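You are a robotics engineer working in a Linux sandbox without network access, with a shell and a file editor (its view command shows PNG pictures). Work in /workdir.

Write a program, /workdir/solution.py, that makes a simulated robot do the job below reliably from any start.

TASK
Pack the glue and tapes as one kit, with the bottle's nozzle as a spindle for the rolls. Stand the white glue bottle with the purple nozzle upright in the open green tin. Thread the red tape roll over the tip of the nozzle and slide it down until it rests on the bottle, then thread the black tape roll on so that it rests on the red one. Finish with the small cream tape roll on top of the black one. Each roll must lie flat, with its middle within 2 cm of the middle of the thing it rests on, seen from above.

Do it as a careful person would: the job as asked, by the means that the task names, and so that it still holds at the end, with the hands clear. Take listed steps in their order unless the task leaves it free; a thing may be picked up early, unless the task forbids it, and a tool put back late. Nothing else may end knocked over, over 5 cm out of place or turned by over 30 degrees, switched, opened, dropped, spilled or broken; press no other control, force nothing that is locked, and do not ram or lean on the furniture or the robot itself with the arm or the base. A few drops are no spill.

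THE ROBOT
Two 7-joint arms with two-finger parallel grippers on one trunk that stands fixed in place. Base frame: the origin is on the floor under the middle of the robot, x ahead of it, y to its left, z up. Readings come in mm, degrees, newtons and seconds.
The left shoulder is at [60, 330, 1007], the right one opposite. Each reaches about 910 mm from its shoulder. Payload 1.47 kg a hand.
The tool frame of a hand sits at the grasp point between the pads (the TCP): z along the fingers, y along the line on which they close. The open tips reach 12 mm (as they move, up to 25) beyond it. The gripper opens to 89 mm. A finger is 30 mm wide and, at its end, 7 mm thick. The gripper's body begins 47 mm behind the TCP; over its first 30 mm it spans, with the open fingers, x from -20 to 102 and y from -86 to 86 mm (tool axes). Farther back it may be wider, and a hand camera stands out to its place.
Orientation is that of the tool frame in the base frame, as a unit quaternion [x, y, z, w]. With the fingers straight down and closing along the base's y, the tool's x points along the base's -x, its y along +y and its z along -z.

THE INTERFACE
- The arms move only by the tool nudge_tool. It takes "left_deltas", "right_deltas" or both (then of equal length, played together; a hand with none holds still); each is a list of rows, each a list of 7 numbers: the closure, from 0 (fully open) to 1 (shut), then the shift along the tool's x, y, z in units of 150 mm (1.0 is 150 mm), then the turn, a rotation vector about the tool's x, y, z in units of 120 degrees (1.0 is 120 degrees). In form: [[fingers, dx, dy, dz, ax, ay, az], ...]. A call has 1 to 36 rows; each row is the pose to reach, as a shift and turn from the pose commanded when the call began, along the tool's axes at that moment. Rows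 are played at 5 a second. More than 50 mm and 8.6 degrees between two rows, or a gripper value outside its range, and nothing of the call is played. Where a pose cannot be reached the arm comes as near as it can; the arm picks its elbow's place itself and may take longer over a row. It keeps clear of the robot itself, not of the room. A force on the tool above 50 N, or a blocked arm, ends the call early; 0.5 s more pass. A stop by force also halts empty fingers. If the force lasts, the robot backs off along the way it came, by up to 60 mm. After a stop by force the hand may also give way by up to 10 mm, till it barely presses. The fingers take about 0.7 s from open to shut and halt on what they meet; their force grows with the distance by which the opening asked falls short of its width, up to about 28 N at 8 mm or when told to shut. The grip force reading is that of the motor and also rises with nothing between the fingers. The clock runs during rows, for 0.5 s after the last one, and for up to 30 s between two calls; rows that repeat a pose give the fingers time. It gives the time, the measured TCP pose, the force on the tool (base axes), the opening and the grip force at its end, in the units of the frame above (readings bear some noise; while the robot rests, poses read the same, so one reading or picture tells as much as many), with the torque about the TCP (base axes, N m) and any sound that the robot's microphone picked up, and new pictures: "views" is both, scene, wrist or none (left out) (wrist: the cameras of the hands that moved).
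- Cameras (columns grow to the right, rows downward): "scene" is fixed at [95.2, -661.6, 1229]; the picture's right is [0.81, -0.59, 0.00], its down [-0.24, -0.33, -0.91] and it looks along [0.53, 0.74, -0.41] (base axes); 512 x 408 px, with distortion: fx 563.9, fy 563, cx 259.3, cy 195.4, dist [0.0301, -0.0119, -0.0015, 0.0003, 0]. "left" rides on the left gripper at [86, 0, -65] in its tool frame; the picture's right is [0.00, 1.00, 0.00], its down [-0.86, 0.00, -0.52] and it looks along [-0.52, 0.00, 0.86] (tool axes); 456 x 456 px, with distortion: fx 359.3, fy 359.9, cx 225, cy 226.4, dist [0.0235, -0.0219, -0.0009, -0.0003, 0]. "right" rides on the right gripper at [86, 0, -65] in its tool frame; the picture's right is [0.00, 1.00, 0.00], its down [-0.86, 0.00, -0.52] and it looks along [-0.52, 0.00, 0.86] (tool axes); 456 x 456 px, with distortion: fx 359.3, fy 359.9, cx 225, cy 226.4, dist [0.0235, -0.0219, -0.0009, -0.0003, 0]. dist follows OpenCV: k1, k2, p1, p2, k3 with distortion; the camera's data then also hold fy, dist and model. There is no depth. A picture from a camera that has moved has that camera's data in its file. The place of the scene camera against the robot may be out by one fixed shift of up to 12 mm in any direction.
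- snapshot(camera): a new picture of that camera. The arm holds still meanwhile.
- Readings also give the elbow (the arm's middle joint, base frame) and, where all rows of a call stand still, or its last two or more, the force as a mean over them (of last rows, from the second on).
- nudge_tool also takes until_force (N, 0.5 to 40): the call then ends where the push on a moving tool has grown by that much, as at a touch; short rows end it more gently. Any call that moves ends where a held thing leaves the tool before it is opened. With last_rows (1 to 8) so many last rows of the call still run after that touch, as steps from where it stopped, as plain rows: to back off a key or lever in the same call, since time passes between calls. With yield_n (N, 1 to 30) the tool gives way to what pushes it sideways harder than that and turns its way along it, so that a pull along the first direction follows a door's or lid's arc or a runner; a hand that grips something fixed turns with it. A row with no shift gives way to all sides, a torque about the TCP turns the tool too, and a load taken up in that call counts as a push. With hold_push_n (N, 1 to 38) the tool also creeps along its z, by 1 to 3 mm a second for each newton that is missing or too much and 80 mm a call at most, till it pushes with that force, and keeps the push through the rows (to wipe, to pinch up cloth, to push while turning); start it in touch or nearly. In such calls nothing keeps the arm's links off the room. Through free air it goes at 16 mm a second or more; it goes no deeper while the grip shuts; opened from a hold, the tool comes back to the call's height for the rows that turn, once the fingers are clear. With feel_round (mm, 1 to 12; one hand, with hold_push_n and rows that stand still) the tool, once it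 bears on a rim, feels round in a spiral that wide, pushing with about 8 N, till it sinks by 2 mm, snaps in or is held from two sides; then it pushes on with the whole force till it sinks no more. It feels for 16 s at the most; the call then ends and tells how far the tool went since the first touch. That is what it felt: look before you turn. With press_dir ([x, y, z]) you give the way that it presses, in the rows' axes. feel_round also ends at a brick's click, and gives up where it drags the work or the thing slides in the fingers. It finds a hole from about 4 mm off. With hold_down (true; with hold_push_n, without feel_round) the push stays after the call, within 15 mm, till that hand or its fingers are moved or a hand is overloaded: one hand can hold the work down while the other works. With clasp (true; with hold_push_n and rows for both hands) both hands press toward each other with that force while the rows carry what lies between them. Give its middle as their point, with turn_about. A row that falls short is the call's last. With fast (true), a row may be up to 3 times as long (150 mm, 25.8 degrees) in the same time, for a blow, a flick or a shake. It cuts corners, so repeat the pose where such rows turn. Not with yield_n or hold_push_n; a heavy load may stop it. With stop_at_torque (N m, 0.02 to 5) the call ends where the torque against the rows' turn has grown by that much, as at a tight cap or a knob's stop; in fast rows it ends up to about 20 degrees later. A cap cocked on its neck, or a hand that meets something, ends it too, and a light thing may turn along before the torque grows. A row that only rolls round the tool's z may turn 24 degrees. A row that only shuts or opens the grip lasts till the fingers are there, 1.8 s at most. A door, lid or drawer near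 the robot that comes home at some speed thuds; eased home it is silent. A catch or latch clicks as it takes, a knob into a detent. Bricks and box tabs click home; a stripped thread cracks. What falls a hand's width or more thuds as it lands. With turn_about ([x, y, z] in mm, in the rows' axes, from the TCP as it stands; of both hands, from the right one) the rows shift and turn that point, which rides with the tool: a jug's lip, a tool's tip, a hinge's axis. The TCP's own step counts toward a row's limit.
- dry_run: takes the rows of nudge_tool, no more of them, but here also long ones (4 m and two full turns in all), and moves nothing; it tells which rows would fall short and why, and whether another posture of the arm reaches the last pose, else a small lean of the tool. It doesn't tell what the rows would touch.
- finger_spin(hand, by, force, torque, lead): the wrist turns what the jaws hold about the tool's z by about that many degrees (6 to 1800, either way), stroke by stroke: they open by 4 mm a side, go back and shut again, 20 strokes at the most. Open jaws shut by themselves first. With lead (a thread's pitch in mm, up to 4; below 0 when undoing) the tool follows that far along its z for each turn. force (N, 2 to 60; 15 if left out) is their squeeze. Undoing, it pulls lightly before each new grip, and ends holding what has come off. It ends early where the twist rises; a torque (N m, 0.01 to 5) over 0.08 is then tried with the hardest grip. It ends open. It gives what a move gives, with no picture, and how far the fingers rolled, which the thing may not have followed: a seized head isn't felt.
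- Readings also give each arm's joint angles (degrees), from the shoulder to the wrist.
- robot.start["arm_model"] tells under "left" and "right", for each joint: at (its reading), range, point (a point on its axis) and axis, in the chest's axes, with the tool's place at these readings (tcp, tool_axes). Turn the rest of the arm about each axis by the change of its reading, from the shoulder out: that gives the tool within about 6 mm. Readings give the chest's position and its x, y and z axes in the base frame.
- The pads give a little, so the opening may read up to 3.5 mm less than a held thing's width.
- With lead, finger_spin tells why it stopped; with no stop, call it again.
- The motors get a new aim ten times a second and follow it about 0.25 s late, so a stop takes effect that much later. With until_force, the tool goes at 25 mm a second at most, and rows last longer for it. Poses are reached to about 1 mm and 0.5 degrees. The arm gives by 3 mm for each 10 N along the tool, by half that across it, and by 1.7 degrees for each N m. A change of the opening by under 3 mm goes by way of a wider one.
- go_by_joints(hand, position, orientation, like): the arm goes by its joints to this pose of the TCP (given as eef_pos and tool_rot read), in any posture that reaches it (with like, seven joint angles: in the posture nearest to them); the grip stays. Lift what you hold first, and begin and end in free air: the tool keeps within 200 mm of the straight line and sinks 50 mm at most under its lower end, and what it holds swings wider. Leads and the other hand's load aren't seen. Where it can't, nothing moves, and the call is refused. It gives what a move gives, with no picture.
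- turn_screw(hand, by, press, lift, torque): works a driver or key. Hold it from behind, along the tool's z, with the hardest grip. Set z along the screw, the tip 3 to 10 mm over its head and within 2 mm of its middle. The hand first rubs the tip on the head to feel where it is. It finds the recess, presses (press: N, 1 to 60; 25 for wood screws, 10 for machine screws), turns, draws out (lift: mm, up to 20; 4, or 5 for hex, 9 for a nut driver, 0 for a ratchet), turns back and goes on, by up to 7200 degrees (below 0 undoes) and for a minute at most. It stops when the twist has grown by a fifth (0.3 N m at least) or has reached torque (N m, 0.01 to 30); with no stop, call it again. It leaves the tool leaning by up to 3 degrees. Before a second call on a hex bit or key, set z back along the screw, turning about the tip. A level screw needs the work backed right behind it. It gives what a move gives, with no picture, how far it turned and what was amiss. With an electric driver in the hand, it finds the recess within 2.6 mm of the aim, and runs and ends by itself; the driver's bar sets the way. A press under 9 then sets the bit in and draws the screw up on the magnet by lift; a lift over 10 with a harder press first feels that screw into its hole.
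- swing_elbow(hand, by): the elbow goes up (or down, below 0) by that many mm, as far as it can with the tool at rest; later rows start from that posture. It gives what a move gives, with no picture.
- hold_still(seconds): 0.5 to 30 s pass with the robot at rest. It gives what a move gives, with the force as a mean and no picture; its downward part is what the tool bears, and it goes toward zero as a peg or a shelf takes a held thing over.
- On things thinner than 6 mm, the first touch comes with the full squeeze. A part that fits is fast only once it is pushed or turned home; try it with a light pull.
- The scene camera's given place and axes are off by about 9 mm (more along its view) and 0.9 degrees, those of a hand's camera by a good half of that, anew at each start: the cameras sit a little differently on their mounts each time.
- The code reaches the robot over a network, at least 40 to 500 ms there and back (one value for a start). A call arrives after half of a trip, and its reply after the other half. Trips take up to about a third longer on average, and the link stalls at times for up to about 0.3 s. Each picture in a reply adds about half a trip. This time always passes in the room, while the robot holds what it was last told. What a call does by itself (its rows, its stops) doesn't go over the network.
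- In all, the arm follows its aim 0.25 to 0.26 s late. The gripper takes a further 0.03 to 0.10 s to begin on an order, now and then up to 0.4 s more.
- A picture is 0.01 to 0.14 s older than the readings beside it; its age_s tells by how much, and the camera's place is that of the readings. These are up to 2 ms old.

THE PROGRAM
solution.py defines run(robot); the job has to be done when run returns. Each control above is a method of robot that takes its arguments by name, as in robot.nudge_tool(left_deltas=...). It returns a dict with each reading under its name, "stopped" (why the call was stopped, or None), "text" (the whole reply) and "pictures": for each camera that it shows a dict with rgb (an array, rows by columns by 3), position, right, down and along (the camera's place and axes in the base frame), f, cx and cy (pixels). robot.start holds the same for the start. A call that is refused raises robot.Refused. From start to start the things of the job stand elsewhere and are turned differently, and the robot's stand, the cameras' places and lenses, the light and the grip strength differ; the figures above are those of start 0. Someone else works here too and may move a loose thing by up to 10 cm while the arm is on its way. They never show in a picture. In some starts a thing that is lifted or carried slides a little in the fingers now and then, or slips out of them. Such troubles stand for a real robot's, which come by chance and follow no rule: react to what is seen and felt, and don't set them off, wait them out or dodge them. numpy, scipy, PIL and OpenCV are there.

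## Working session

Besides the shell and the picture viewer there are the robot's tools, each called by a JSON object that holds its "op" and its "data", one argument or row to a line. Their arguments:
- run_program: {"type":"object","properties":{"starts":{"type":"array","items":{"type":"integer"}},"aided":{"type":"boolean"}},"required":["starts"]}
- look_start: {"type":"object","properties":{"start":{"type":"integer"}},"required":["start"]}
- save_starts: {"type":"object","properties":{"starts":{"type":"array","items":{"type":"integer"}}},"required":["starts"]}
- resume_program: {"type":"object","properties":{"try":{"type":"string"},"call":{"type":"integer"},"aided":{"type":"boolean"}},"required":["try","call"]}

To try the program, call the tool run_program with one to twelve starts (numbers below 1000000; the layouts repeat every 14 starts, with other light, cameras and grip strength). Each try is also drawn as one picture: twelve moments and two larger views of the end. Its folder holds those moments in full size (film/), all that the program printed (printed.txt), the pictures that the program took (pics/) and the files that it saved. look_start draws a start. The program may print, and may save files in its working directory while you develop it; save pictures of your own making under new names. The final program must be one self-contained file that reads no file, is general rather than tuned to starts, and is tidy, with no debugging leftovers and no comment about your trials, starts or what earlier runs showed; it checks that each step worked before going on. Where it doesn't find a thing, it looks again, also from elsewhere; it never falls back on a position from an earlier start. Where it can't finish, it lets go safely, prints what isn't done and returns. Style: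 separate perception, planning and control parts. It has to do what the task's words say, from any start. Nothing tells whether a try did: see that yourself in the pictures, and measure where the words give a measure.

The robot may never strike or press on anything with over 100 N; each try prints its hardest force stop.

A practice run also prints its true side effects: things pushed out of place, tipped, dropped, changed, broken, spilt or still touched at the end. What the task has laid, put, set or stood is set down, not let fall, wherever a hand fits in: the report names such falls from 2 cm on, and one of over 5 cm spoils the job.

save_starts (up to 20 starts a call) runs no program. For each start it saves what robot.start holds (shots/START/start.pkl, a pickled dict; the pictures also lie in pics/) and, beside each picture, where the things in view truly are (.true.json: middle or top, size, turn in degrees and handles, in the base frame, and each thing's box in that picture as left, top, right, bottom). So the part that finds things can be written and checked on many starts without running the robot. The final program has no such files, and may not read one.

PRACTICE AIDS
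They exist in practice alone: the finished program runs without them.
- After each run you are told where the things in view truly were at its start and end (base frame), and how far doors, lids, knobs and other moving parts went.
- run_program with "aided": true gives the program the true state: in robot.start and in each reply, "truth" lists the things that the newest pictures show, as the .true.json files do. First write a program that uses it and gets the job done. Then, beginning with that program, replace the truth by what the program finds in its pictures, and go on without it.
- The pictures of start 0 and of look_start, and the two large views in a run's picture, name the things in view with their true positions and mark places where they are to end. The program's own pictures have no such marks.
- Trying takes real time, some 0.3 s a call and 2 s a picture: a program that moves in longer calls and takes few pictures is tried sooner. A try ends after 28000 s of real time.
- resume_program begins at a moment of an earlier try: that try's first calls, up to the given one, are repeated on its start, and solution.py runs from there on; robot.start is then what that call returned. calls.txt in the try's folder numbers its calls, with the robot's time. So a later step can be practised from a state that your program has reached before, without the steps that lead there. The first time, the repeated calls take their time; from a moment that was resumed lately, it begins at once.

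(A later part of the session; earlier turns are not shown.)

```bash
cd /workdir && cat build.sh && wc -l src/* && cat src/a_head.py src/b_perception.py
```

```text
#!/bin/bash
cd /workdir
cat src/a_head.py src/b_perception.py src/b2_calib.py src/c_planning.py src/d_control.py src/e_job.py > solution.py
if [ "$1" = dev ] || [ "$1" = drop ]; then cat dev/wrap.py >> solution.py; else sed -i '/# DEV$/d' solution.py; fi
if [ "$1" = drop ]; then echo "$2" >> solution.py; cat dev/drop.py >> solution.py; fi
python -c "import ast;ast.parse(open('solution.py').read())" && wc -l solution.py
   87 src/a_head.py
   35 src/b2_calib.py
  493 src/b_perception.py
  281 src/c_planning.py
  100 src/d_control.py
  552 src/e_job.py
 1548 total
"""Stand the glue bottle in the tin and stack the three tape rolls on its nozzle.

The file has four parts: perception (pictures to poses), planning (poses to grasps),
control (grasps to arm motion) and the job, which does the steps in order and checks each.
Lengths are in mm and angles in degrees; positions are in the robot's base frame.
"""
from contextlib import suppress
from dataclasses import dataclass
from itertools import combinations, product

import cv2
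import numpy as np
from scipy.ndimage import gaussian_filter1d, map_coordinates
from scipy.optimize import least_squares
from scipy.spatial.transform import Rotation

UP = np.array([0.0, 0.0, 1.0])
HANDS = ("left", "right")
BENCH_HEIGHT = 750.0                    # nominal; measured anew with the hand cameras
WORK_AREA = ((280.0, 1000.0), (-700.0, 700.0))


@dataclass(frozen=True)
class RollType:
    radius: float
    height: float
    hole: float                         # radius of the hole
    ring: float                         # outer radius of the pale ring on its face
    edges: tuple                        # the ring's clear edges: radius, sign of the step outward


ROLLS = {"red": RollType(30.5, 19.0, 17.0, 20.5, ((20.5, -1),)),
         "black": RollType(30.5, 19.0, 17.0, 20.5, ((20.5, -1),)),
         "cream": RollType(21.5, 21.0, 13.2, 21.5, ((21.5, -1), (13.2, 1)))}

TIN_HALF = np.array([85.0, 65.0])
TIN_HEIGHT, TIN_FLOOR, TIN_CORNER = 50.0, 4.0, 8.0

BOTTLE_HEIGHT, BOTTLE_RADIUS = 140.0, 27.0
CAP_RADIUS, CAP_TOP = 14.5, 112.0
CAP_PROFILE = ((97.5, 14.2), (CAP_TOP, CAP_RADIUS), (114.5, 7.6), (139.0, 3.5))     # height, radius
CAP_AREA = 800.0                        # of its outline, about the same from all sides
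SEAT_HEIGHT = 82.0                      # where a big roll's hole meets the bottle's shoulder


def unit(v):
    return v / np.linalg.norm(v, axis=-1, keepdims=True)


def flat(heading):
    """The level unit vector at this heading."""
    return np.array([np.cos(np.radians(heading)), np.sin(np.radians(heading)), 0.0])


def heading_of(v):
    return float(np.degrees(np.arctan2(v[1], v[0])))


def wrap(angle):
    return (angle + 180.0) % 360.0 - 180.0


def lean_between(axis, other):
    return float(np.degrees(np.arccos(np.clip(axis @ other, -1.0, 1.0))))


def lean_of(axis):
    return lean_between(axis, UP)


def frame_round(axis):
    """Three orthonormal columns of which the last is the given axis."""
    first = unit(np.cross([0.0, 1.0, 0.0] if abs(axis[1]) < 0.9 else UP, axis))
    return np.column_stack([first, np.cross(axis, first), axis])


def gap(a, b):
    """The distance between two points, seen from above."""
    return float(np.hypot(a[0] - b[0], a[1] - b[1]))


def rectangle_distance(x, y, half, corner):
    """Signed distance to a centred rectangle with round corners."""
    dx, dy = np.abs(x) - half[0] + corner, np.abs(y) - half[1] + corner
    return (np.hypot(np.maximum(dx, 0), np.maximum(dy, 0))
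            + np.minimum(np.maximum(dx, dy), 0) - corner)


# ======================================================================================
# Perception
# ======================================================================================

CAMERA_PLACE = np.array([86.0, 0.0, -65.0])        # in the tool frame, nominal


@dataclass
class Sighting:
    """A round feature: the middle of a roll's upper face, or of the cap's top."""
    point: np.ndarray
    axis: np.ndarray
    support: float                      # the share of its outline that fits the model


@dataclass
class Tin:
    centre: np.ndarray                  # x, y
    yaw: float

    def distance(self, points):
        """Signed level distance of points to the tin's outer wall."""
        along, across = flat(self.yaw)[:2], flat(self.yaw + 90)[:2]
        offset = np.asarray(points)[..., :2] - self.centre
        return rectangle_distance(offset @ along, offset @ across, TIN_HALF, TIN_CORNER)


class View:
    """One picture with its camera's lens and pose; mount corrects the reported pose."""

    def __init__(self, picture, mount=np.zeros(6)):
        self.rgb = np.asarray(picture["rgb"], np.float32)
        self.focal = float(picture["f"])
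        self.lens = np.array([[self.focal, 0, picture["cx"]],
                              [0, picture.get("fy", self.focal), picture["cy"]], [0, 0, 1]])
        self.dist = np.array(picture.get("dist", np.zeros(5)), float)
        axes = np.column_stack([picture["right"], picture["down"], picture["along"]])
        self.reported = (np.array(picture["position"], float),
                         Rotation.from_matrix(axes).as_matrix())
        self.remount(mount)

    def remount(self, mount):
        self.origin, self.axes = mounted(*self.reported, mount)

    def project(self, points):
        """Pixel coordinates of points; those far outside the picture get -1."""
        local = (np.asarray(points, float) - self.origin) @ self.axes
        depth = np.maximum(local[..., 2], 1e-3)
        x, y = local[..., 0] / depth, local[..., 1] / depth
        k1, k2, p1, p2, k3 = self.dist
        r2 = x * x + y * y
        gain = 1 + r2 * (k1 + r2 * (k2 + r2 * k3))
        u = self.lens[0, 0] * (x * gain + 2 * p1 * x * y + p2 * (r2 + 2 * x * x))
        v = self.lens[1, 1] * (y * gain + 2 * p2 * x * y + p1 * (r2 + 2 * y * y))
        return np.where((r2 < 1.5)[..., None], np.stack([u, v], -1) + self.lens[:2, 2], -1.0)

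    def rays(self, pixels):
        pixels = np.asarray(pixels, float).reshape(-1, 1, 2)
        ideal = cv2.undistortPoints(pixels, self.lens, self.dist).reshape(-1, 2)
        return unit(np.column_stack([ideal, np.ones(len(ideal))]) @ self.axes.T)

    def inside(self, pixels, margin=1.0):
        size = np.array(self.rgb.shape[1::-1]) - 1
        return np.all((pixels >= margin) & (pixels <= size - margin), axis=-1)

    def pixel_values(self, image, pixels):
        """A one-channel image's values at pixel coordinates; NaN outside the picture."""
        values = map_coordinates(image, [pixels[..., 1], pixels[..., 0]], order=1)
        return np.where(self.inside(pixels), values, np.nan)

    def sample(self, image, points):
        """A one-channel image's values at points in space."""
        return self.pixel_values(image, self.project(points))

    def at_height(self, point, height):
        """Where the line of sight through a point crosses a level plane."""
        ray = point - self.origin
        return self.origin + ray * (height - self.origin[2]) / ray[..., 2:]

    def range_to(self, point):
        return float(np.linalg.norm(point - self.origin))

    def from_above(self, image, height, step):
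        """An image resampled on a level grid over the work area: grid, values, validity."""
        rays = self.rays(np.array([[0, 0], [0, 1], [1, 0], [1, 1]]) * self.rgb.shape[1::-1])
        corners = self.origin + rays * (self.origin[2] - height) / np.maximum(-rays[:, 2:], 0.01)
        xs, ys = (np.arange(np.clip(seen.min(), low, high - 60), np.clip(seen.max(), low + 60, high) + 60, step)
                  for seen, (low, high) in zip(corners.T, WORK_AREA))
        grid = np.stack(np.meshgrid(xs, ys, [height], indexing="ij"), -1)[:, :, 0]
        pixels = self.project(grid).astype(np.float32)
        values = cv2.remap(image, pixels, None, cv2.INTER_LINEAR, borderMode=cv2.BORDER_REPLICATE)
        return grid, values, self.inside(pixels)


def mounted(origin, axes, mount):
    """A camera pose with a shift and a turn (radians) along its own axes applied."""
    return origin + axes @ mount[:3], axes @ Rotation.from_rotvec(mount[3:]).as_matrix()


def blobs(mask, least):
    """The connected parts of a mask with at least so many pixels, largest first."""
    count, labels, stats, _ = cv2.connectedComponentsWithStats(mask.astype(np.uint8))
    order = sorted(range(1, count), key=lambda i: -stats[i, cv2.CC_STAT_AREA])
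    return [labels == i for i in order[:6] if stats[i, cv2.CC_STAT_AREA] >= least]


def outline(mask):
    contours, _ = cv2.findContours(mask.astype(np.uint8), cv2.RETR_EXTERNAL, cv2.CHAIN_APPROX_NONE)
    return max(contours, key=len)[:, 0].astype(float)


def steepest_fall(profiles):
    """For each row, the fractional index and the size of its steepest fall."""
    usable = ~np.isnan(profiles).any(axis=1)
    fall = -gaussian_filter1d(np.nan_to_num(profiles), 1.5, axis=1, order=1, mode="nearest")
    rows, peak = np.arange(len(fall)), fall[:, 1:-1].argmax(axis=1) + 1
    before, best, after = (fall[rows, peak + k] for k in (-1, 0, 1))
    usable &= (best > before) & (best >= after)
    shift = 0.5 * (after - before) / np.maximum(2 * best - before - after, 1e-6)
    return peak + np.clip(shift, -1, 1), np.where(usable, best, 0.0)


def tamed(errors, scale):
    """Errors whose squares grow only slowly past the scale, so that outliers count for little."""
    return np.sign(errors) * scale * np.sqrt(np.log1p((errors / scale) ** 2))


def swung(axis, swing):
    """An axis swung aside by two small angles (radians)."""
    return unit(frame_round(axis) @ np.array([swing[0], swing[1], 1.0]))


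def fit_round(misfit, guess, give, scales):
    """The point and swing (five numbers) of a round thing that leave the least misfit (pixels),
    with a swing of about give degrees expected; outliers are cut back scale by scale."""
    for scale in scales:
        guess = least_squares(lambda x: np.r_[tamed(misfit(x), scale), 0.4 * x[3:] / np.radians(give)],
                              guess, x_scale=[1, 1, 1, 0.02, 0.02], max_nfev=20, ftol=1e-4).x
    return guess


# --- tape rolls -----------------------------------------------------------------------

SPOKES = 72


def spokes(axis, count=SPOKES):
    angles = np.linspace(0, 2 * np.pi, count, endpoint=False)
    return np.column_stack([np.cos(angles), np.sin(angles)]) @ frame_round(axis)[:, :2].T


def paleness(view, name):
    """The image in which a roll's pale ring stands out most."""
    return view.rgb.min(axis=-1) if name == "cream" else view.rgb[..., 1]


def ring_edges(view, name, point, axis, span):
    """Lines of sight to the edges of a roll's pale ring within span of where they should be,
    with each one's nominal radius and the number of its spoke."""
    lines, offsets, found = spokes(axis), np.linspace(-span, span, 33), []
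    for radius, sign in ROLLS[name].edges:
        profiles = view.sample(paleness(view, name), point + lines[:, None] * (radius + offsets)[:, None])
        index, strength = steepest_fall(-sign * profiles)
        edge = point + lines * (radius + np.interp(index, np.arange(len(offsets)), offsets))[:, None]
        clear = np.flatnonzero(strength > max(0.15 * np.percentile(strength, 75), 0.15))
        found.append((unit(edge[clear] - view.origin), np.full(len(clear), radius), clear))
    return [np.concatenate(part) for part in zip(*found)]


def fit_roll(view, name, point, axis=UP, give=0.5):
    """Fit a roll's pale ring near a guess; its axis may swing by about give degrees."""
    swing = np.zeros(2)
    for span in (4.0, 2.5, 1.5):
        pixel = view.range_to(point) / view.focal
        rays, radii, numbers = ring_edges(view, name, point, swung(axis, swing), max(span, 2.5 * pixel))
        if len(rays) < SPOKES / 3:
            return None

        def misfit(x):
            normal = swung(axis, x[3:])
            hits = view.origin + rays * ((x[:3] - view.origin) @ normal / (rays @ normal))[:, None]
            return (np.linalg.norm(hits - x[:3], axis=1) - radii) / pixel

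        best = fit_round(misfit, np.r_[point, swing], give, (1.5, 0.5))
        point, swing = best[:3], best[3:]
    sighting = Sighting(point, swung(axis, swing), len(set(numbers[np.abs(misfit(best)) < 0.8])) / SPOKES)
    return sighting if sighting.support > 0.68 else None


def roll_colour(view, sighting, kind):
    """Which roll a fitted ring belongs to, by the bands inside and outside it."""
    lines = spokes(sighting.axis)

    def band(radius, channel=1):
        return view.sample(view.rgb[..., channel], sighting.point + lines * radius) + 6.0

    def ratio(a, b, share=50):
        values = (a / b)[~np.isnan(a / b)]
        return np.percentile(values, share) if len(values) else np.nan

    ring = band(kind.ring - 1.5)
    if not ratio(band(9.0), ring, 30) < 0.75:
        return None
    if ratio(band(15.8), ring, 25) > 0.78:
        return "cream" if ratio(band(17.5, 2), band(17.5, 0)) > 0.72 else None
    if not ratio(band(kind.ring - 1.5, 2), band(kind.ring - 1.5, 0)) < 0.98:
        return None
    redness = ratio(band(25.0, 0), band(25.0))
    if redness > 1.3:
        return "red"
    return "black" if ratio(band(25.0), ring) < 0.8 else None


def find_roll(view, name, floor, give=0.5):
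    """Find a roll that lies at about this height, flat to about give degrees."""
    kind, step = ROLLS[name], 1.5
    height = floor + kind.height
    image = np.log(cv2.GaussianBlur(paleness(view, name), (0, 0), 0.7) + 10.0)
    grid, plan, valid = view.from_above(image, height, step)
    radius = np.hypot(*np.mgrid[-19:20, -19:20]) * step
    bands = ((kind.hole, kind.ring), (kind.ring + 2.5, kind.ring + 7), (kind.hole - 7, kind.hole - 2))
    ring, outer, inner = (cv2.filter2D(plan, -1, (m / m.sum()).astype(np.float32))
                          for m in ((radius >= low) & (radius <= high) for low, high in bands))
    score = np.where(valid, np.minimum(ring - outer, ring - inner), 0).astype(np.float32)
    peaks = np.argwhere((score > 0.1) & (score == cv2.dilate(score, np.ones((15, 15)))))
    for i, j in sorted(peaks, key=lambda p: -score[p[0], p[1]])[:6]:
        sighting = fit_roll(view, name, grid[i, j], give=give)
        if (sighting and abs(sighting.point[2] - height) < 10 + 0.04 * view.range_to(sighting.point)
                and roll_colour(view, sighting, kind) == name):
            return sighting
    return None


def ellipses(view, image):
    """The elliptic outlines in an image: for each, the line of sight to its middle, its angular
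    radius, and the two axes that a circle with this outline may have."""
    for level in np.geomspace(20, 240, 12):
        contours, _ = cv2.findContours((image > level).astype(np.uint8), cv2.RETR_LIST, cv2.CHAIN_APPROX_NONE)
        for contour in (contour for contour in contours if 45 < len(contour) < 600):
            rays = view.rays(contour)
            frame = frame_round(unit(rays.mean(axis=0)))
            points = view.focal * (rays @ frame[:, :2]) / (rays @ frame[:, 2:])
            centre, size, angle = cv2.fitEllipse(points.astype(np.float32))
            radii, axes = np.array(size) / 2, np.column_stack([flat(angle)[:2], flat(angle + 90)[:2]])
            if not 0.25 * radii[1] < radii[0] <= radii[1]:
                continue
            errors = (np.linalg.norm((points - centre) @ axes / radii, axis=1) - 1) * radii[0]
            if np.percentile(np.abs(errors), 80) < 0.6 + 0.02 * radii[0]:
                middle, squash = unit(frame @ np.r_[centre, view.focal]), radii[0] / radii[1]
                aside = np.sqrt(1 - squash ** 2) * frame[:, :2] @ axes[:, 0]
                yield middle, radii[1] / view.focal, [unit(side * aside - squash * middle) for side in (1, -1)]


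def roll_poses(view, name):
    """The poses that a roll may have in a picture, whichever way it lies."""
    tried = []
    for middle, size, axes in ellipses(view, cv2.GaussianBlur(paleness(view, name), (0, 0), 0.7)):
        for radius, _ in ROLLS[name].edges:
            point = view.origin + middle * radius / size
            for axis in axes:
                known = any(np.linalg.norm(point - old.point) < 0.06 * view.range_to(point)
                            and lean_between(axis, old.axis) < 12 for old in tried)
                if known or not -30 < point[2] - BENCH_HEIGHT < BOTTLE_HEIGHT + 40:
                    continue
                seen = fit_roll(view, name, point, axis, give=30.0)
                tried += [seen] if seen else []
                if seen and roll_colour(view, seen, ROLLS[name]) == name:
                    yield seen


# --- glue bottle ----------------------------------------------------------------------

def purpleness(view):
    """How far blue exceeds green in each pixel, whatever its brightness; and where it is purple."""
    red, green, blue = np.moveaxis(cv2.GaussianBlur(view.rgb, (0, 0), 0.7) + 6.0, -1, 0)
    level = np.log(blue / green)
    return level, (level > 0.35) & (np.log(red / green) > 0.2 * level) & (red < 1.15 * blue)


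def cap_distance(origin, rays, point, axis):
    """How far lines of sight pass outside the cap and nozzle (below 0: through them)."""
    heights, radii = np.transpose(CAP_PROFILE)
    nearest = origin - point + rays * (rays @ (point - origin))[:, None]
    runs = np.linspace(-30, 30, 151)
    along = (nearest @ axis)[:, None] + (rays @ axis)[:, None] * runs
    across = np.sqrt(np.abs(np.sum(nearest ** 2, axis=1)[:, None] + runs ** 2 - along ** 2))
    height = along + CAP_TOP
    past_ends = np.maximum(heights[0] - height, height - heights[-1])
    return np.maximum(across - np.interp(height, heights, radii), past_ends).min(axis=1)


def cap_edges(view, level, point, axis, span):
    """Lines of sight to the purple's edge within span (pixels) of the cap's outline in this pose."""
    rings = [view.project(point + axis * (height - CAP_TOP) + radius * spokes(axis)) for height, radius in CAP_PROFILE]
    shape = np.zeros(2 * np.array(level.shape), np.uint8)
    for pair in zip(rings, rings[1:]):
        cv2.fillConvexPoly(shape, cv2.convexHull(np.round(2 * np.vstack(pair)).astype(np.int32)), 1)
    if shape.sum() < 200:
        return np.empty((0, 3))
    line = gaussian_filter1d(outline(shape) / 2, 3.0, axis=0, mode="wrap")
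    picks = np.linspace(0, len(line), SPOKES, endpoint=False).astype(int)
    pixels, outward = line[picks], unit(line[picks] - line[picks - 2])[:, ::-1] * [-1, 1]
    offsets = np.linspace(-span, span, 33)
    probes = pixels[:, None] + outward[:, None] * offsets[:, None]
    index, strength = steepest_fall(view.pixel_values(level, probes))
    edge = pixels + outward * np.interp(index, np.arange(len(offsets)), offsets)[:, None]
    clear = strength > max(0.2 * np.percentile(strength, 75), 0.02 * span / 16)
    return view.rays(edge[clear]) if clear.any() else np.empty((0, 3))


def cap_misfit(view, rays, axis):
    """The misfit (pixels) of lines of sight to the cap's outline, as fit_round takes it."""
    return lambda x: cap_distance(view.origin, rays, x[:3], swung(axis, x[3:])) * view.focal / view.range_to(x[:3])


def fit_cap(view, level, point, axis, give, spans=(6.0, 3.5)):
    """Fit the cap to the purple's edges near a guess; its axis may swing by about give degrees."""
    fit = np.r_[point, 0, 0]
    for span in spans:
        rays = cap_edges(view, level, fit[:3], swung(axis, fit[3:]), span)
        if len(rays) < SPOKES / 3:
            return None
        misfit = cap_misfit(view, rays, axis)
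        fit = fit_round(misfit, fit, give, (span / 4,))
    slack = max(1.25, 0.5 * view.focal / view.range_to(fit[:3]))
    return Sighting(fit[:3], swung(axis, fit[3:]), np.sum(np.abs(misfit(fit)) < slack) / SPOKES)


def purple_patches(view, purple):
    """For each purple patch in full view: its area, and lines of sight to its middle and outline."""
    for patch in blobs(cv2.morphologyEx(purple.astype(np.uint8), cv2.MORPH_OPEN, np.ones((3, 3))), 60):
        pixels = outline(patch)
        if view.inside(pixels, 2).mean() > 0.85:
            middle = view.rays(np.argwhere(patch).mean(axis=0)[::-1])[0]
            yield patch.sum(), middle, view.rays(pixels[::1 + len(pixels) // 100])


def find_cap(view, floor):
    """Find the cap of the bottle where that stands upright at about this height."""
    height, best = floor + CAP_TOP, None
    level, purple = purpleness(view)
    for _, middle, rays in purple_patches(view, purple):
        if middle[2] > -0.2:
            continue
        guess = view.at_height(view.origin + middle, height - 3)
        rough = fit_round(cap_misfit(view, rays, UP), np.r_[guess, 0, 0], 0.5, (5.0, 1.5))
        seen = fit_cap(view, level, rough[:3], UP, 0.5)
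        if (seen and abs(seen.point[2] - height) < 10 + 0.07 * view.range_to(guess)
                and seen.support > (best.support if best else 0.6)):
            best = seen
    return best


def cap_poses(view):
    """The poses that the cap may have in a picture, whichever way the bottle lies."""
    level, purple = purpleness(view)
    for area, middle, rays in purple_patches(view, purple):
        point = view.origin + middle * view.focal * np.sqrt(CAP_AREA / area)
        if point[2] < BENCH_HEIGHT - 100:
            continue
        toward_tip = unit(rays[np.argmin(rays @ middle)] - middle)
        for lean in np.radians([20, 60, 110]):
            axis = unit(np.sin(lean) * toward_tip - np.cos(lean) * middle)
            rough = fit_round(cap_misfit(view, rays, axis), np.r_[point, 0, 0], 30.0, (5.0, 1.5))
            seen = fit_cap(view, level, rough[:3], swung(axis, rough[3:]), 30.0)
            if seen and seen.support > 0.7:
                yield seen


def refind_cap(view, point, axis):
    """Fit a cap that may have shifted or tipped a little from this pose."""
    level, best = purpleness(view)[0], None
    for swing in [(0, 0), *np.radians(10) * spokes(UP, 6)[:, :2]]:
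        seen = fit_cap(view, level, point, swung(axis, swing), 15.0, spans=(16.0, 10.0, 6.0, 3.5))
        if seen and seen.support > 0.93:
            return seen
        if seen and seen.support > (best.support if best else 0.78):
            best = seen
    return best


def nozzle_at(view, point):
    """Whether something purple shows close to where a point of the nozzle should be."""
    points = point + np.linspace(1, 6, 6)[:, None, None] * spokes(UP, 16)
    return bool(np.sum(view.sample(purpleness(view)[1].astype(np.float32), points) > 0.5) >= 6)


def refind_roll(view, name, point, axis):
    """Fit the ring of a roll that may have shifted or tipped a little from this pose."""
    best = None
    for shift in np.vstack([np.zeros(3), 5 * spokes(axis, 6), 10 * spokes(axis, 10)]):
        sighting = fit_roll(view, name, point + shift, axis, give=15.0)
        if sighting and sighting.support > 0.9:
            return sighting
        if sighting and sighting.support > (best.support if best else 0.78):
            best = sighting
    return best


def find(view, name, floor, give=0.5):
    """Find the bottle's cap or a roll, standing on a level at about this height."""
    return find_cap(view, floor) if name == "bottle" else find_roll(view, name, floor, give)


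def poses_of(view, name):
    """The poses that a picture allows for the bottle's cap or a roll that may lie any way."""
    return list(cap_poses(view) if name == "bottle" else roll_poses(view, name))


def agreed_pose(sightings):
    """The pose on which most views agree, from (view, sighting) pairs; None if no two do."""
    def agreeing(one):
        return list({view: other for view, other in sorted(sightings, key=lambda pair: pair[1].support)
                     if np.linalg.norm(other.point - one.point) < 25 and lean_between(other.axis, one.axis) < 20}.items())

    def crossing(run):                  # each view is trusted across its line of sight, hardly along it
        points = [seen.point + run * seen.axis for _, seen in group]
        rays = [unit(point - view.origin) for point, (view, _) in zip(points, group)]
        weights = [np.eye(3) - 0.97 * np.outer(ray, ray) for ray in rays]
        return np.linalg.solve(sum(weights), sum(weight @ point for weight, point in zip(weights, points)))

    group = max((agreeing(one) for _, one in sightings), key=lambda group: sum(seen.support for _, seen in group), default=[])
    if len(group) < 2:
        return None
    return Sighting(crossing(0.0), unit(crossing(25.0) - crossing(0.0)), min(seen.support for _, seen in group))


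# --- tin ------------------------------------------------------------------------------

def green_mask(view):
    """Where a picture is green, judged against the grey of the bench and its own fullest green."""
    rgb = cv2.GaussianBlur(view.rgb, (0, 0), 1.0) + 4.0
    shares = rgb / rgb[..., 1:2]
    grey = (shares.min(axis=-1) > 0.88) & (shares.max(axis=-1) < 1.3) & (shares[..., 2] > 0.97)
    if grey.mean() > 0.05:
        shares = shares / np.sqrt(np.median(shares[grey], axis=0))
    lack_of_red, lack_of_blue = 1 - shares[..., 0], 1 - shares[..., 2]
    full = (lack_of_red > 0.07) & (lack_of_blue > 0.14)
    least = max(0.07, 0.42 * np.median(lack_of_blue[full])) if full.sum() > 500 else 0.14
    mask = (lack_of_red > 0.055) & (lack_of_blue > least)
    return cv2.morphologyEx(mask.astype(np.uint8), cv2.MORPH_OPEN, np.ones((3, 3)))


def hull_edge(view, patch):
    """The pixels of a patch's outline that lie on its convex hull, the picture's border apart."""
    pixels = outline(patch)
    hull = cv2.convexHull(pixels.astype(np.float32))
    depth = np.array([cv2.pointPolygonTest(hull, tuple(pixel), True) for pixel in pixels])
    return pixels[(depth < 2.5) & view.inside(pixels, 3)]


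def find_tin(view, bench):
    """Fit the tin's silhouette to a green patch that shows at least three of its sides."""
    green = green_mask(view)
    for patch in blobs(cv2.morphologyEx(green, cv2.MORPH_CLOSE, np.ones((9, 9))), 1500)[:2]:
        pixels = hull_edge(view, patch)
        if len(pixels) < 100:
            continue
        rays = view.rays(pixels[::len(pixels) // 100])
        if rays[:, 2].max() > -0.1:
            continue
        hits = np.stack([view.at_height(view.origin + rays, bench + z) for z in np.linspace(2, TIN_HEIGHT, 7)])

        def misfit(x):                  # x[3] allows for a blurred or misjudged size
            return np.r_[Tin(x[:2], x[2]).distance(hits).min(axis=0) - 4 * np.tanh(x[3] / 4), 0.3 * x[3]]

        fit = min((least_squares(misfit, [*guess, 0.0], loss="cauchy", f_scale=1.5, max_nfev=20)
                   for guess in tin_guesses(hits[-1, :, :2])), key=lambda fit: fit.cost)
        tin, on_edge = Tin(fit.x[:2], float(fit.x[2])), np.abs(fit.fun[:-1]) < 2.5
        outward = -fit.jac[:-1][on_edge, :2]
        sides = sum(np.sum(outward @ flat(tin.yaw + turn)[:2] > 0.97 * np.linalg.norm(outward, axis=1)) >= 6
                    for turn in (0, 90, 180, 270))
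        middle = np.r_[tin.centre, bench + TIN_HEIGHT]
        probes = middle + np.array([45, 60, 75, 90])[:, None, None] * spokes(UP, 36)
        inside = view.sample(green.astype(np.float32), probes[tin.distance(probes) < -3])
        if view.inside(view.project(middle), 70) and np.mean(inside > 0.5) > 0.3 and sides >= 3 and on_edge.mean() > 0.65 and np.mean(fit.fun > 6) < 0.05:
            return tin
    return None


def tin_guesses(points):
    """Poses of the tin that share a corner with the box round some points on its rim."""
    hull = cv2.convexHull(points.astype(np.float32))[:, 0]
    sides = np.roll(hull, -1, axis=0) - hull
    angles, lengths = np.arctan2(sides[:, 1], sides[:, 0]), np.linalg.norm(sides, axis=1)
    yaw = np.degrees(np.angle(np.sum(lengths ** 2 * np.exp(4j * angles)))) / 4
    for turn in (yaw, yaw + 90):
        axes = np.column_stack([flat(turn)[:2], flat(turn + 90)[:2]])
        low, high = (points @ axes).min(axis=0) + TIN_HALF, (points @ axes).max(axis=0) - TIN_HALF
        for along in (low[0], high[0]):
            for across in (low[1], high[1]):
                yield [*(axes @ [along, across]), turn]
```

```bash
cd /workdir && cat src/b2_calib.py src/c_planning.py src/d_control.py
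```

```text
# --- the hand cameras' mounts ---------------------------------------------------------

MOUNT_SPREAD = np.r_[3.5, 3.5, 5.0, np.radians([0.4, 0.4, 0.4])]


def feature_height(name):
    """The height of a thing's sighted feature over the surface that it stands on."""
    return CAP_TOP if name == "bottle" else ROLLS[name].height


def calibrate(records, bench):
    """Find a camera's mount and the bench's height from (view, name, point) records
    of things at rest on the bench. Gives these and each record's misfit."""
    names = sorted({name for _, name, _ in records})
    bearings = [unit(point - view.origin) @ view.axes for view, _, point in records]

    def misfits(x):
        errors = []
        for (view, name, _), bearing in zip(records, bearings):
            at = 7 + 2 * names.index(name)
            origin, axes = mounted(*view.reported, x[:6])
            offset = (np.r_[x[at:at + 2], x[6] + feature_height(name)] - origin) @ axes
            errors.append(offset - bearing * (offset @ bearing))
        return np.array(errors)

    def residuals(x):
        return np.r_[misfits(x).ravel() / 0.5, x[:6] / MOUNT_SPREAD / 2, (x[6] - bench) / 4]

    places = [np.median([p[:2] for _, n, p in records if n == name], axis=0) for name in names]
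    start = np.r_[np.zeros(6), bench, np.concatenate(places)]
    scale = np.r_[MOUNT_SPREAD, np.full(len(start) - 6, 3.0)]
    fit = least_squares(residuals, start, loss="soft_l1", f_scale=2.0, x_scale=scale)
    return fit.x[:6], float(fit.x[6]), np.linalg.norm(misfits(fit.x), axis=1)


# ======================================================================================
# Planning
# ======================================================================================

OPEN_WIDTH = 89.0
CAMERA_PITCH = 31.2                     # between the camera's axis and the fingers
SURVEY_HEIGHT, TRAVEL_HEIGHT = 320.0, 250.0         # of a hand over the bench
CLEAR_HEIGHT = 190.0                                # where the fingers pass over the nozzle
CARRY_HEIGHT = 160.0                                # where a roll's underside does
SURVEY_SPOTS = ((620, 255, 0, 30), (560, 40, -20, 35), (720, 330, 0, 35), (520, 400, 20, 20),
                (700, 120, -15, 35), (470, 170, 0, 20))     # x, y, heading, tilt of the left hand
ORBIT_VIEWS = ((215, 0, 45, 0, 20), (215, 60, 42, 0, 20), (215, 60, 10, 0, -12), (215, 0, 10, 0, -12),
               (215, -60, 10, 0, -12), (215, -60, 42, 0, 20))
REVIEW_VIEWS = ((215, 0, 15, 0, -4), (215, 25, 15, 0, -4), (215, -25, 15, 0, -4))
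CALIBRATION_VIEWS = ((290, 0, 25, 0, 10), (200, -40, 30, 14, 0), (200, 0, 10, -12, -5),
                     (200, 40, 30, -14, 8), (200, 0, 42, 10, -12))       # arguments of viewpoint


@dataclass
class Pose:
    position: np.ndarray
    axes: np.ndarray                    # the tool's x, y and z as columns

    def shifted(self, shift):
        return Pose(self.position + shift, self.axes)

    def raised(self, height):
        return self.shifted(UP * height)

    def at_height(self, height):
        return self.raised(height - self.position[2])

    def turned(self, turn, about):
        """This pose after a rotation (a matrix) about a point."""
        return Pose(about + turn @ (self.position - about), turn @ self.axes)

    def angle_to(self, other):
        return float(np.degrees(Rotation.from_matrix(self.axes.T @ other.axes).magnitude()))

    def to_base(self, points):
        return self.position + points @ self.axes.T

    def to_tool(self, points):
        return (points - self.position) @ self.axes


def tool_axes(heading, tilt):
    """Fingers down and leaning by tilt toward the heading, with the camera on that side."""
    cos, sin = np.cos(np.radians(tilt)), np.sin(np.radians(tilt))
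    x, z = cos * flat(heading) + sin * UP, sin * flat(heading) - cos * UP
    return np.column_stack([x, np.cross(z, x), z])


def turn_about(axis, angle):
    """The matrix of a rotation by an angle (radians) about a unit axis."""
    cross = np.array([[0, -axis[2], axis[1]], [axis[2], 0, -axis[0]], [-axis[1], axis[0], 0]])
    return np.eye(3) + np.sin(angle) * cross + (1 - np.cos(angle)) * cross @ cross


def turn_onto(start, end):
    """The matrix of the least rotation that takes one unit vector to another."""
    axis = np.cross(start, end)
    sine = np.linalg.norm(axis)
    return turn_about(axis / max(sine, 1e-9), np.arctan2(sine, start @ end))


class Kinematics:
    """An arm's joint chain, for telling which poses it reaches at ease."""

    def __init__(self, start, hand):
        model = start["arm_model"][hand]
        chest, chest_axes = np.array(start["chest position"]), np.array(start["chest axes"])
        self.side = 1.0 if hand == "left" else -1.0
        self.zero, self.limits = np.array(model["at"]), np.array(model["range"])
        self.points = chest + np.array(model["point"]) @ chest_axes
        self.axes = unit(np.array(model["axis"]) @ chest_axes)
        self.tool = Pose(chest + np.array(model["tcp"]) @ chest_axes,
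                         (np.array(model["tool_axes"]) @ chest_axes).T)
        self.shoulder = self.points[0]

    def bearing(self, point):
        return heading_of(np.asarray(point)[:2] - self.shoulder[:2])

    def forward(self, joints):
        """The tool's pose and its Jacobian."""
        turn, shift, points, axes = np.eye(3), np.zeros(3), [], []
        for point, axis, angle in zip(self.points, self.axes, np.radians(joints - self.zero)):
            points.append(turn @ point + shift)
            axes.append(turn @ axis)
            turn = turn @ turn_about(axis, angle)
            shift = points[-1] - turn @ point
        pose = Pose(turn @ self.tool.position + shift, turn @ self.tool.axes)
        return pose, np.vstack([np.cross(axes, pose.position - np.array(points)).T / 300, np.transpose(axes)])

    def solve(self, pose):
        """Joint angles for a pose with the elbow up, or None."""
        bearing = self.bearing(pose.position)
        roll = wrap(heading_of(pose.axes[:, 0] + pose.axes[:, 2]) - bearing)
        joints = np.array([-self.side * bearing, 20, 0, 100, 0, 50, self.side * roll], float)
        weights = np.array([1, 1, 0.15, 1, 1, 1, 1])
        for _ in range(30):
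            now, jacobian = self.forward(joints)
            error = np.r_[(pose.position - now.position) / 300,
                          Rotation.from_matrix(pose.axes @ now.axes.T).as_rotvec()]
            if np.linalg.norm(error) < 0.004:
                inside = (joints > self.limits[:, 0] + 12) & (joints < self.limits[:, 1] - 12)
                return joints if inside.all() else None
            jacobian = jacobian * weights
            step = weights * (jacobian.T @ np.linalg.solve(jacobian @ jacobian.T + 0.002 * np.eye(6), error))
            joints = joints + np.degrees(step) / max(1.0, np.abs(step).max() / 0.5)
        return None

    def strain(self, pose):
        """0 for an easy pose, more near a stretched elbow or a straight wrist, inf out of reach."""
        joints = self.solve(pose)
        if joints is None or joints[3] < 38:
            return np.inf
        return max(0, 60 - joints[3]) / 20 + max(0, 20 - joints[5]) / 20 + max(0, abs(joints[4]) - 45) / 45

    def within_reach(self, pose):
        """The pose, drawn back toward the shoulder as far as it takes to reach it; or None."""
        for back in range(0, 200, 20):
            nearer = pose.shifted(-back * flat(self.bearing(pose.position)))
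            if self.strain(nearer) < np.inf:
                return nearer
        return None


# --- the hand's shape and what is in its way ------------------------------------------

def tip_reach(width):
    """How far the fingertips reach past the TCP; they swing forward as they close."""
    return np.sqrt(55.0 ** 2 - (width / 2 - 9.0) ** 2) - 30.0


def box_points(xs, ys, zs, step):
    ticks = [np.linspace(low, high, int(np.ceil(abs(high - low) / step)) + 1) for low, high in (xs, ys, zs)]
    return np.stack(np.meshgrid(*ticks), -1).reshape(-1, 3)


def hand_points(opening, width):
    """Points that fill the hand, in the tool frame, as it closes from opening to width."""
    half, tip = opening / 2, tip_reach(width)
    finger = np.vstack([box_points((-15, 15), (half, half + 7), (tip - 10, tip), 7),
                        box_points((-15, 15), (half, half + 14), (tip - 42, tip - 12), 8),
                        box_points((-10, 10), (half, half + 20), (tip - 52, tip - 42), 10),
                        box_points((-8, 8), (half + 10, half + 34), (-50, -42), 12),
                        box_points((-8, 8), (half + 20, half + 45), (-80, -58), 12)])
    return np.vstack([finger, finger * [1, -1, 1],
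                      box_points((-27, 27), (-53, 53), (-100, -45), 18),
                      box_points((-40, 40), (-53, 53), (-200, -110), 23),
                      box_points((-58, -38), (-20, 20), (-120, -82), 20),
                      box_points((70, 108), (-16, 16), (-102, -62), 19),
                      box_points((-70, 45), (-55, 55), (-290, -215), 28)])


@dataclass
class Surroundings:
    """The bench, the tin, and the other things as upright posts (x, y, radius, top)."""
    bench: float
    tin: Tin
    posts: list

    def clearance(self, points):
        def beside(level, top):
            return np.hypot(np.maximum(level, 0), np.maximum(points[:, 2] - top, 0)).min()

        wall = np.abs(self.tin.distance(points) + 1.5) - 1.5
        return min([beside(wall, self.bench + TIN_HEIGHT)]
                   + [beside(np.hypot(points[:, 0] - x, points[:, 1] - y) - radius, top)
                      for x, y, radius, top in self.posts])


# --- grasps and viewpoints ------------------------------------------------------------

@dataclass(frozen=True)
class Grasp:
    """A grip across the diameter of a round thing; heading and tilt are as if it stood upright."""
    hand: str
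    heading: float
    tilt: float
    width: float
    opening: float

    def upright_pose(self, point, heading):
        """The tool's pose where the thing's axis goes through point, the fingers' lowest level."""
        axes = tool_axes(heading, self.tilt)
        pad = point + UP * (15 * abs(axes[2, 0]) - 10 * axes[2, 2])
        return Pose(pad - axes[:, 2] * (tip_reach(self.width) - 10), axes)

    def pose(self, name, sighting):
        """The tool's pose for taking a thing where it was sighted."""
        point = sighting.point + sighting.axis * (grip_height(name) - feature_height(name))
        return self.upright_pose(point, self.heading).turned(turn_onto(UP, sighting.axis), point)


def grip_width(name):
    return 2 * (CAP_RADIUS + 0.4 if name == "bottle" else ROLLS[name].radius)


def grip_height(name):
    """How far above a thing's underside the fingers end."""
    return CAP_PROFILE[0][0] - 4.5 if name == "bottle" else 3.0


def clear_grasps(arm, hand, name, sighting, surroundings):
    """The grasps of one hand that touch nothing else, each with a cost for its awkwardness."""
    width, bearing = grip_width(name), arm.bearing(sighting.point)
    tilts = (0, *range(10, 51, 5)) if lean_of(sighting.axis) < 20 else range(-60, 91, 5)
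    for spare in (22.0, 12.0):
        opening = min(width + spare, OPEN_WIDTH)
        shape = hand_points(opening, width)
        for tilt, turn in product(tilts, range(0, 360, 10)):
            grasp = Grasp(hand, bearing + turn, tilt, width, opening)
            pose = grasp.pose(name, sighting)
            swing = abs(wrap(heading_of(pose.axes @ [1, 0, 1]) - bearing))
            if pose.axes[2, 2] > -0.6 or abs(pose.axes[2, 1]) > 0.4:
                continue
            points = pose.to_base(shape)
            heights = points[:, 2] - surroundings.bench
            if heights.min() < -1.5 or heights[shape[:, 2] < -40].min() < 12:
                continue
            clear = surroundings.clearance(points)
            if clear > 1.5:
                yield (max(0, 14 - clear) / 4 + swing / 45 + abs(tilt - 25) / 25 + (22 - spare) / 12
                       + 8 * abs(pose.axes[2, 1]) + max(0, -arm.side * sighting.point[1]) / 100), grasp


def plan_grasp(arms, name, sighting, goals, surroundings, failed):
    """The easiest clear grasp with which a thing can be lifted and brought upright to the goals
    (places of its underside); those like the failed ones come last. None if there is none."""
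    options = []
    for hand, arm in arms.items():
        if gap(sighting.point, arm.shoulder) < 900:
            for cost, grasp in clear_grasps(arm, hand, name, sighting, surroundings):
                retries = sum(old.hand == hand and abs(wrap(old.heading - grasp.heading)) < 25 for old in failed)
                options.append((cost + 2 * retries, grasp))
    best, least, goal_strain = None, np.inf, {}
    for cost, grasp in sorted(options, key=lambda option: option[0]):
        if cost >= least:
            break
        arm, key, pose = arms[grasp.hand], (grasp.hand, grasp.tilt), grasp.pose(name, sighting)
        if key not in goal_strain:
            goal_strain[key] = max(arm.strain(grasp.upright_pose(goal + UP * grip_height(name), arm.bearing(goal)))
                                   for goal in goals)
        cost += goal_strain[key]
        for step in (pose, pose.at_height(surroundings.bench + CLEAR_HEIGHT)):
            if cost < least:
                cost += arm.strain(step) / 2
        if cost < least:
            best, least = grasp, cost
    return best


def plan_set_down(arm, hold, spots, surroundings):
    """Spots of the bench, each with a heading, where a held thing can be set down; best first."""
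    shape, rim = hand_points(hold.grasp.opening, hold.grasp.width), 34 * spokes(UP, 12)
    options = []
    for rank, spot in enumerate(spots):
        for swing in (0, 30, -30, 60, -60, 90, -90):
            heading = arm.bearing(spot) + swing
            pose = hold.pose(spot, heading)
            clear = surroundings.clearance(np.vstack([spot + rim, pose.to_base(shape)]))
            if clear > 4:
                strain = arm.strain(pose) + arm.strain(pose.at_height(surroundings.bench + TRAVEL_HEIGHT))
                if strain < np.inf:
                    options.append((strain / 2 + abs(swing) / 45 + max(0, 30 - clear) / 8 + rank / 3, spot, heading))
                    break
    return [(spot, heading) for _, spot, heading in sorted(options, key=lambda option: option[0])]


def viewpoint(arm, target, height, swing=0.0, tilt=30.0, aside=0.0, ahead=0.0):
    """A reachable pose at this height whose camera sees the target, so many degrees
    aside and ahead of its axis; swing turns the hand from the line to the shoulder."""
    axes = tool_axes(arm.bearing(target) + swing, tilt)
    pitch = np.radians(CAMERA_PITCH - ahead)
    sight = axes @ np.array([-np.sin(pitch), np.tan(np.radians(aside)), np.cos(pitch)])
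    offset = axes @ CAMERA_PLACE
    camera = target + sight * (height + offset[2] - target[2]) / sight[2]
    return arm.within_reach(Pose(np.clip(camera - offset, (330, -520, 0), (880, 520, 1300)), axes))

# ======================================================================================
# Control
# ======================================================================================

ROW_TIME, MOST_ROWS, ROW_SHIFT, ROW_TURN = 0.2, 36, 150.0, 120.0


class Setback(Exception):
    """A step went wrong in a way that a new look and a new try may mend."""


class Failure(Exception):
    """The job cannot be finished."""


class Arm:
    """Moves one hand and keeps its commanded pose and its latest readings."""

    def __init__(self, robot, hand):
        self.robot, self.hand = robot, hand
        self.kinematics = Kinematics(robot.start, hand)
        self.readings = robot.start
        self.pose = self.measured()
        self.closure = float(np.clip(1 - self.width() / OPEN_WIDTH, 0, 1))

    def measured(self):
        return Pose(np.array(self.readings[self.hand + "_eef_pos"], float),
                    Rotation.from_quat(self.readings[self.hand + "_tool_rot"]).as_matrix())

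    def width(self):
        return float(self.readings[self.hand + "_gripper_width"])

    def picture(self):
        """The picture that came with the last move, or else a new one."""
        picture = (self.readings.get("pictures") or {}).get(self.hand)
        self.readings = {**self.readings, "pictures": None}
        return picture or self.robot.snapshot(camera=self.hand)["pictures"][self.hand]

    def _settle(self, target):
        """Note where a call left the hand; tell whether it got to the target."""
        now = self.measured()
        arrived = (not self.readings["stopped"] and now.angle_to(target) < 3
                   and np.linalg.norm(now.position - target.position) < 6)
        self.pose = target if arrived else now
        return arrived

    def _play(self, poses, look, **options):
        rows = [[self.closure, *(self.pose.to_tool(pose.position) / ROW_SHIFT),
                 *(Rotation.from_matrix(self.pose.axes.T @ pose.axes).as_rotvec(degrees=True) / ROW_TURN)]
                for pose in poses]
        self.readings = self.robot.nudge_tool(**{self.hand + "_deltas": np.array(rows).tolist()},
                                              views="wrist" if look else "none", **options)
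        return self._settle(poses[-1])

    def move(self, target, speed=150.0, look=False, touch=None):
        """Go along a straight line, starting and ending gently; with touch (N), only up to
        a contact. Tells whether the hand arrived."""
        start, shift = self.pose, target.position - self.pose.position
        turn = Rotation.from_matrix(start.axes.T @ target.axes).as_rotvec()
        count = int(max(1, np.linalg.norm(shift) / (speed * ROW_TIME), np.degrees(np.linalg.norm(turn)) / 5.0) + 0.99)
        shares = np.arange(1, count + 1) / count
        if touch is None:
            shares = shares * shares * (3 - 2 * shares)
        poses = [Pose(start.position + share * shift, start.axes @ Rotation.from_rotvec(share * turn).as_matrix())
                 for share in shares]
        options = {} if touch is None else {"until_force": touch}
        return all(self._play(poses[i:i + MOST_ROWS], look and i + MOST_ROWS >= count, **options)
                   for i in range(0, count, MOST_ROWS))

    def go(self, target, **options):
        """A move through free air that has to arrive."""
        if not self.move(target, **options):
            raise Setback(f"the {self.hand} hand did not arrive ({self.readings['stopped'] or 'out of reach'})")

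    def travel(self, target):
        """Go high over the bench by the joints, which also brings the elbow up again."""
        joints = self.kinematics.solve(target)
        try:
            self.readings = self.robot.go_by_joints(
                hand=self.hand, position=target.position.tolist(),
                orientation=Rotation.from_matrix(target.axes).as_quat().tolist(),
                **({} if joints is None else {"like": joints.tolist()}))
            if self._settle(target):
                return
        except self.robot.Refused:
            pass
        self.go(target)

    def rise(self, height, speed=120.0):
        """Go straight up to this height, if the hand is below it."""
        if self.pose.position[2] < height - 1:
            self.move(self.pose.at_height(height), speed)

    def set_opening(self, width, steps=1):
        """Bring the fingers to this opening, in so many equal steps."""
        closures = np.linspace(self.closure, 1 - width / OPEN_WIDTH, steps + 1)[1:]
        self.closure = float(closures[-1])
        rows = [[float(np.clip(closure, 0, 1))] + [0.0] * 6 for closure in closures]
        self.readings = self.robot.nudge_tool(**{self.hand + "_deltas": rows})
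```

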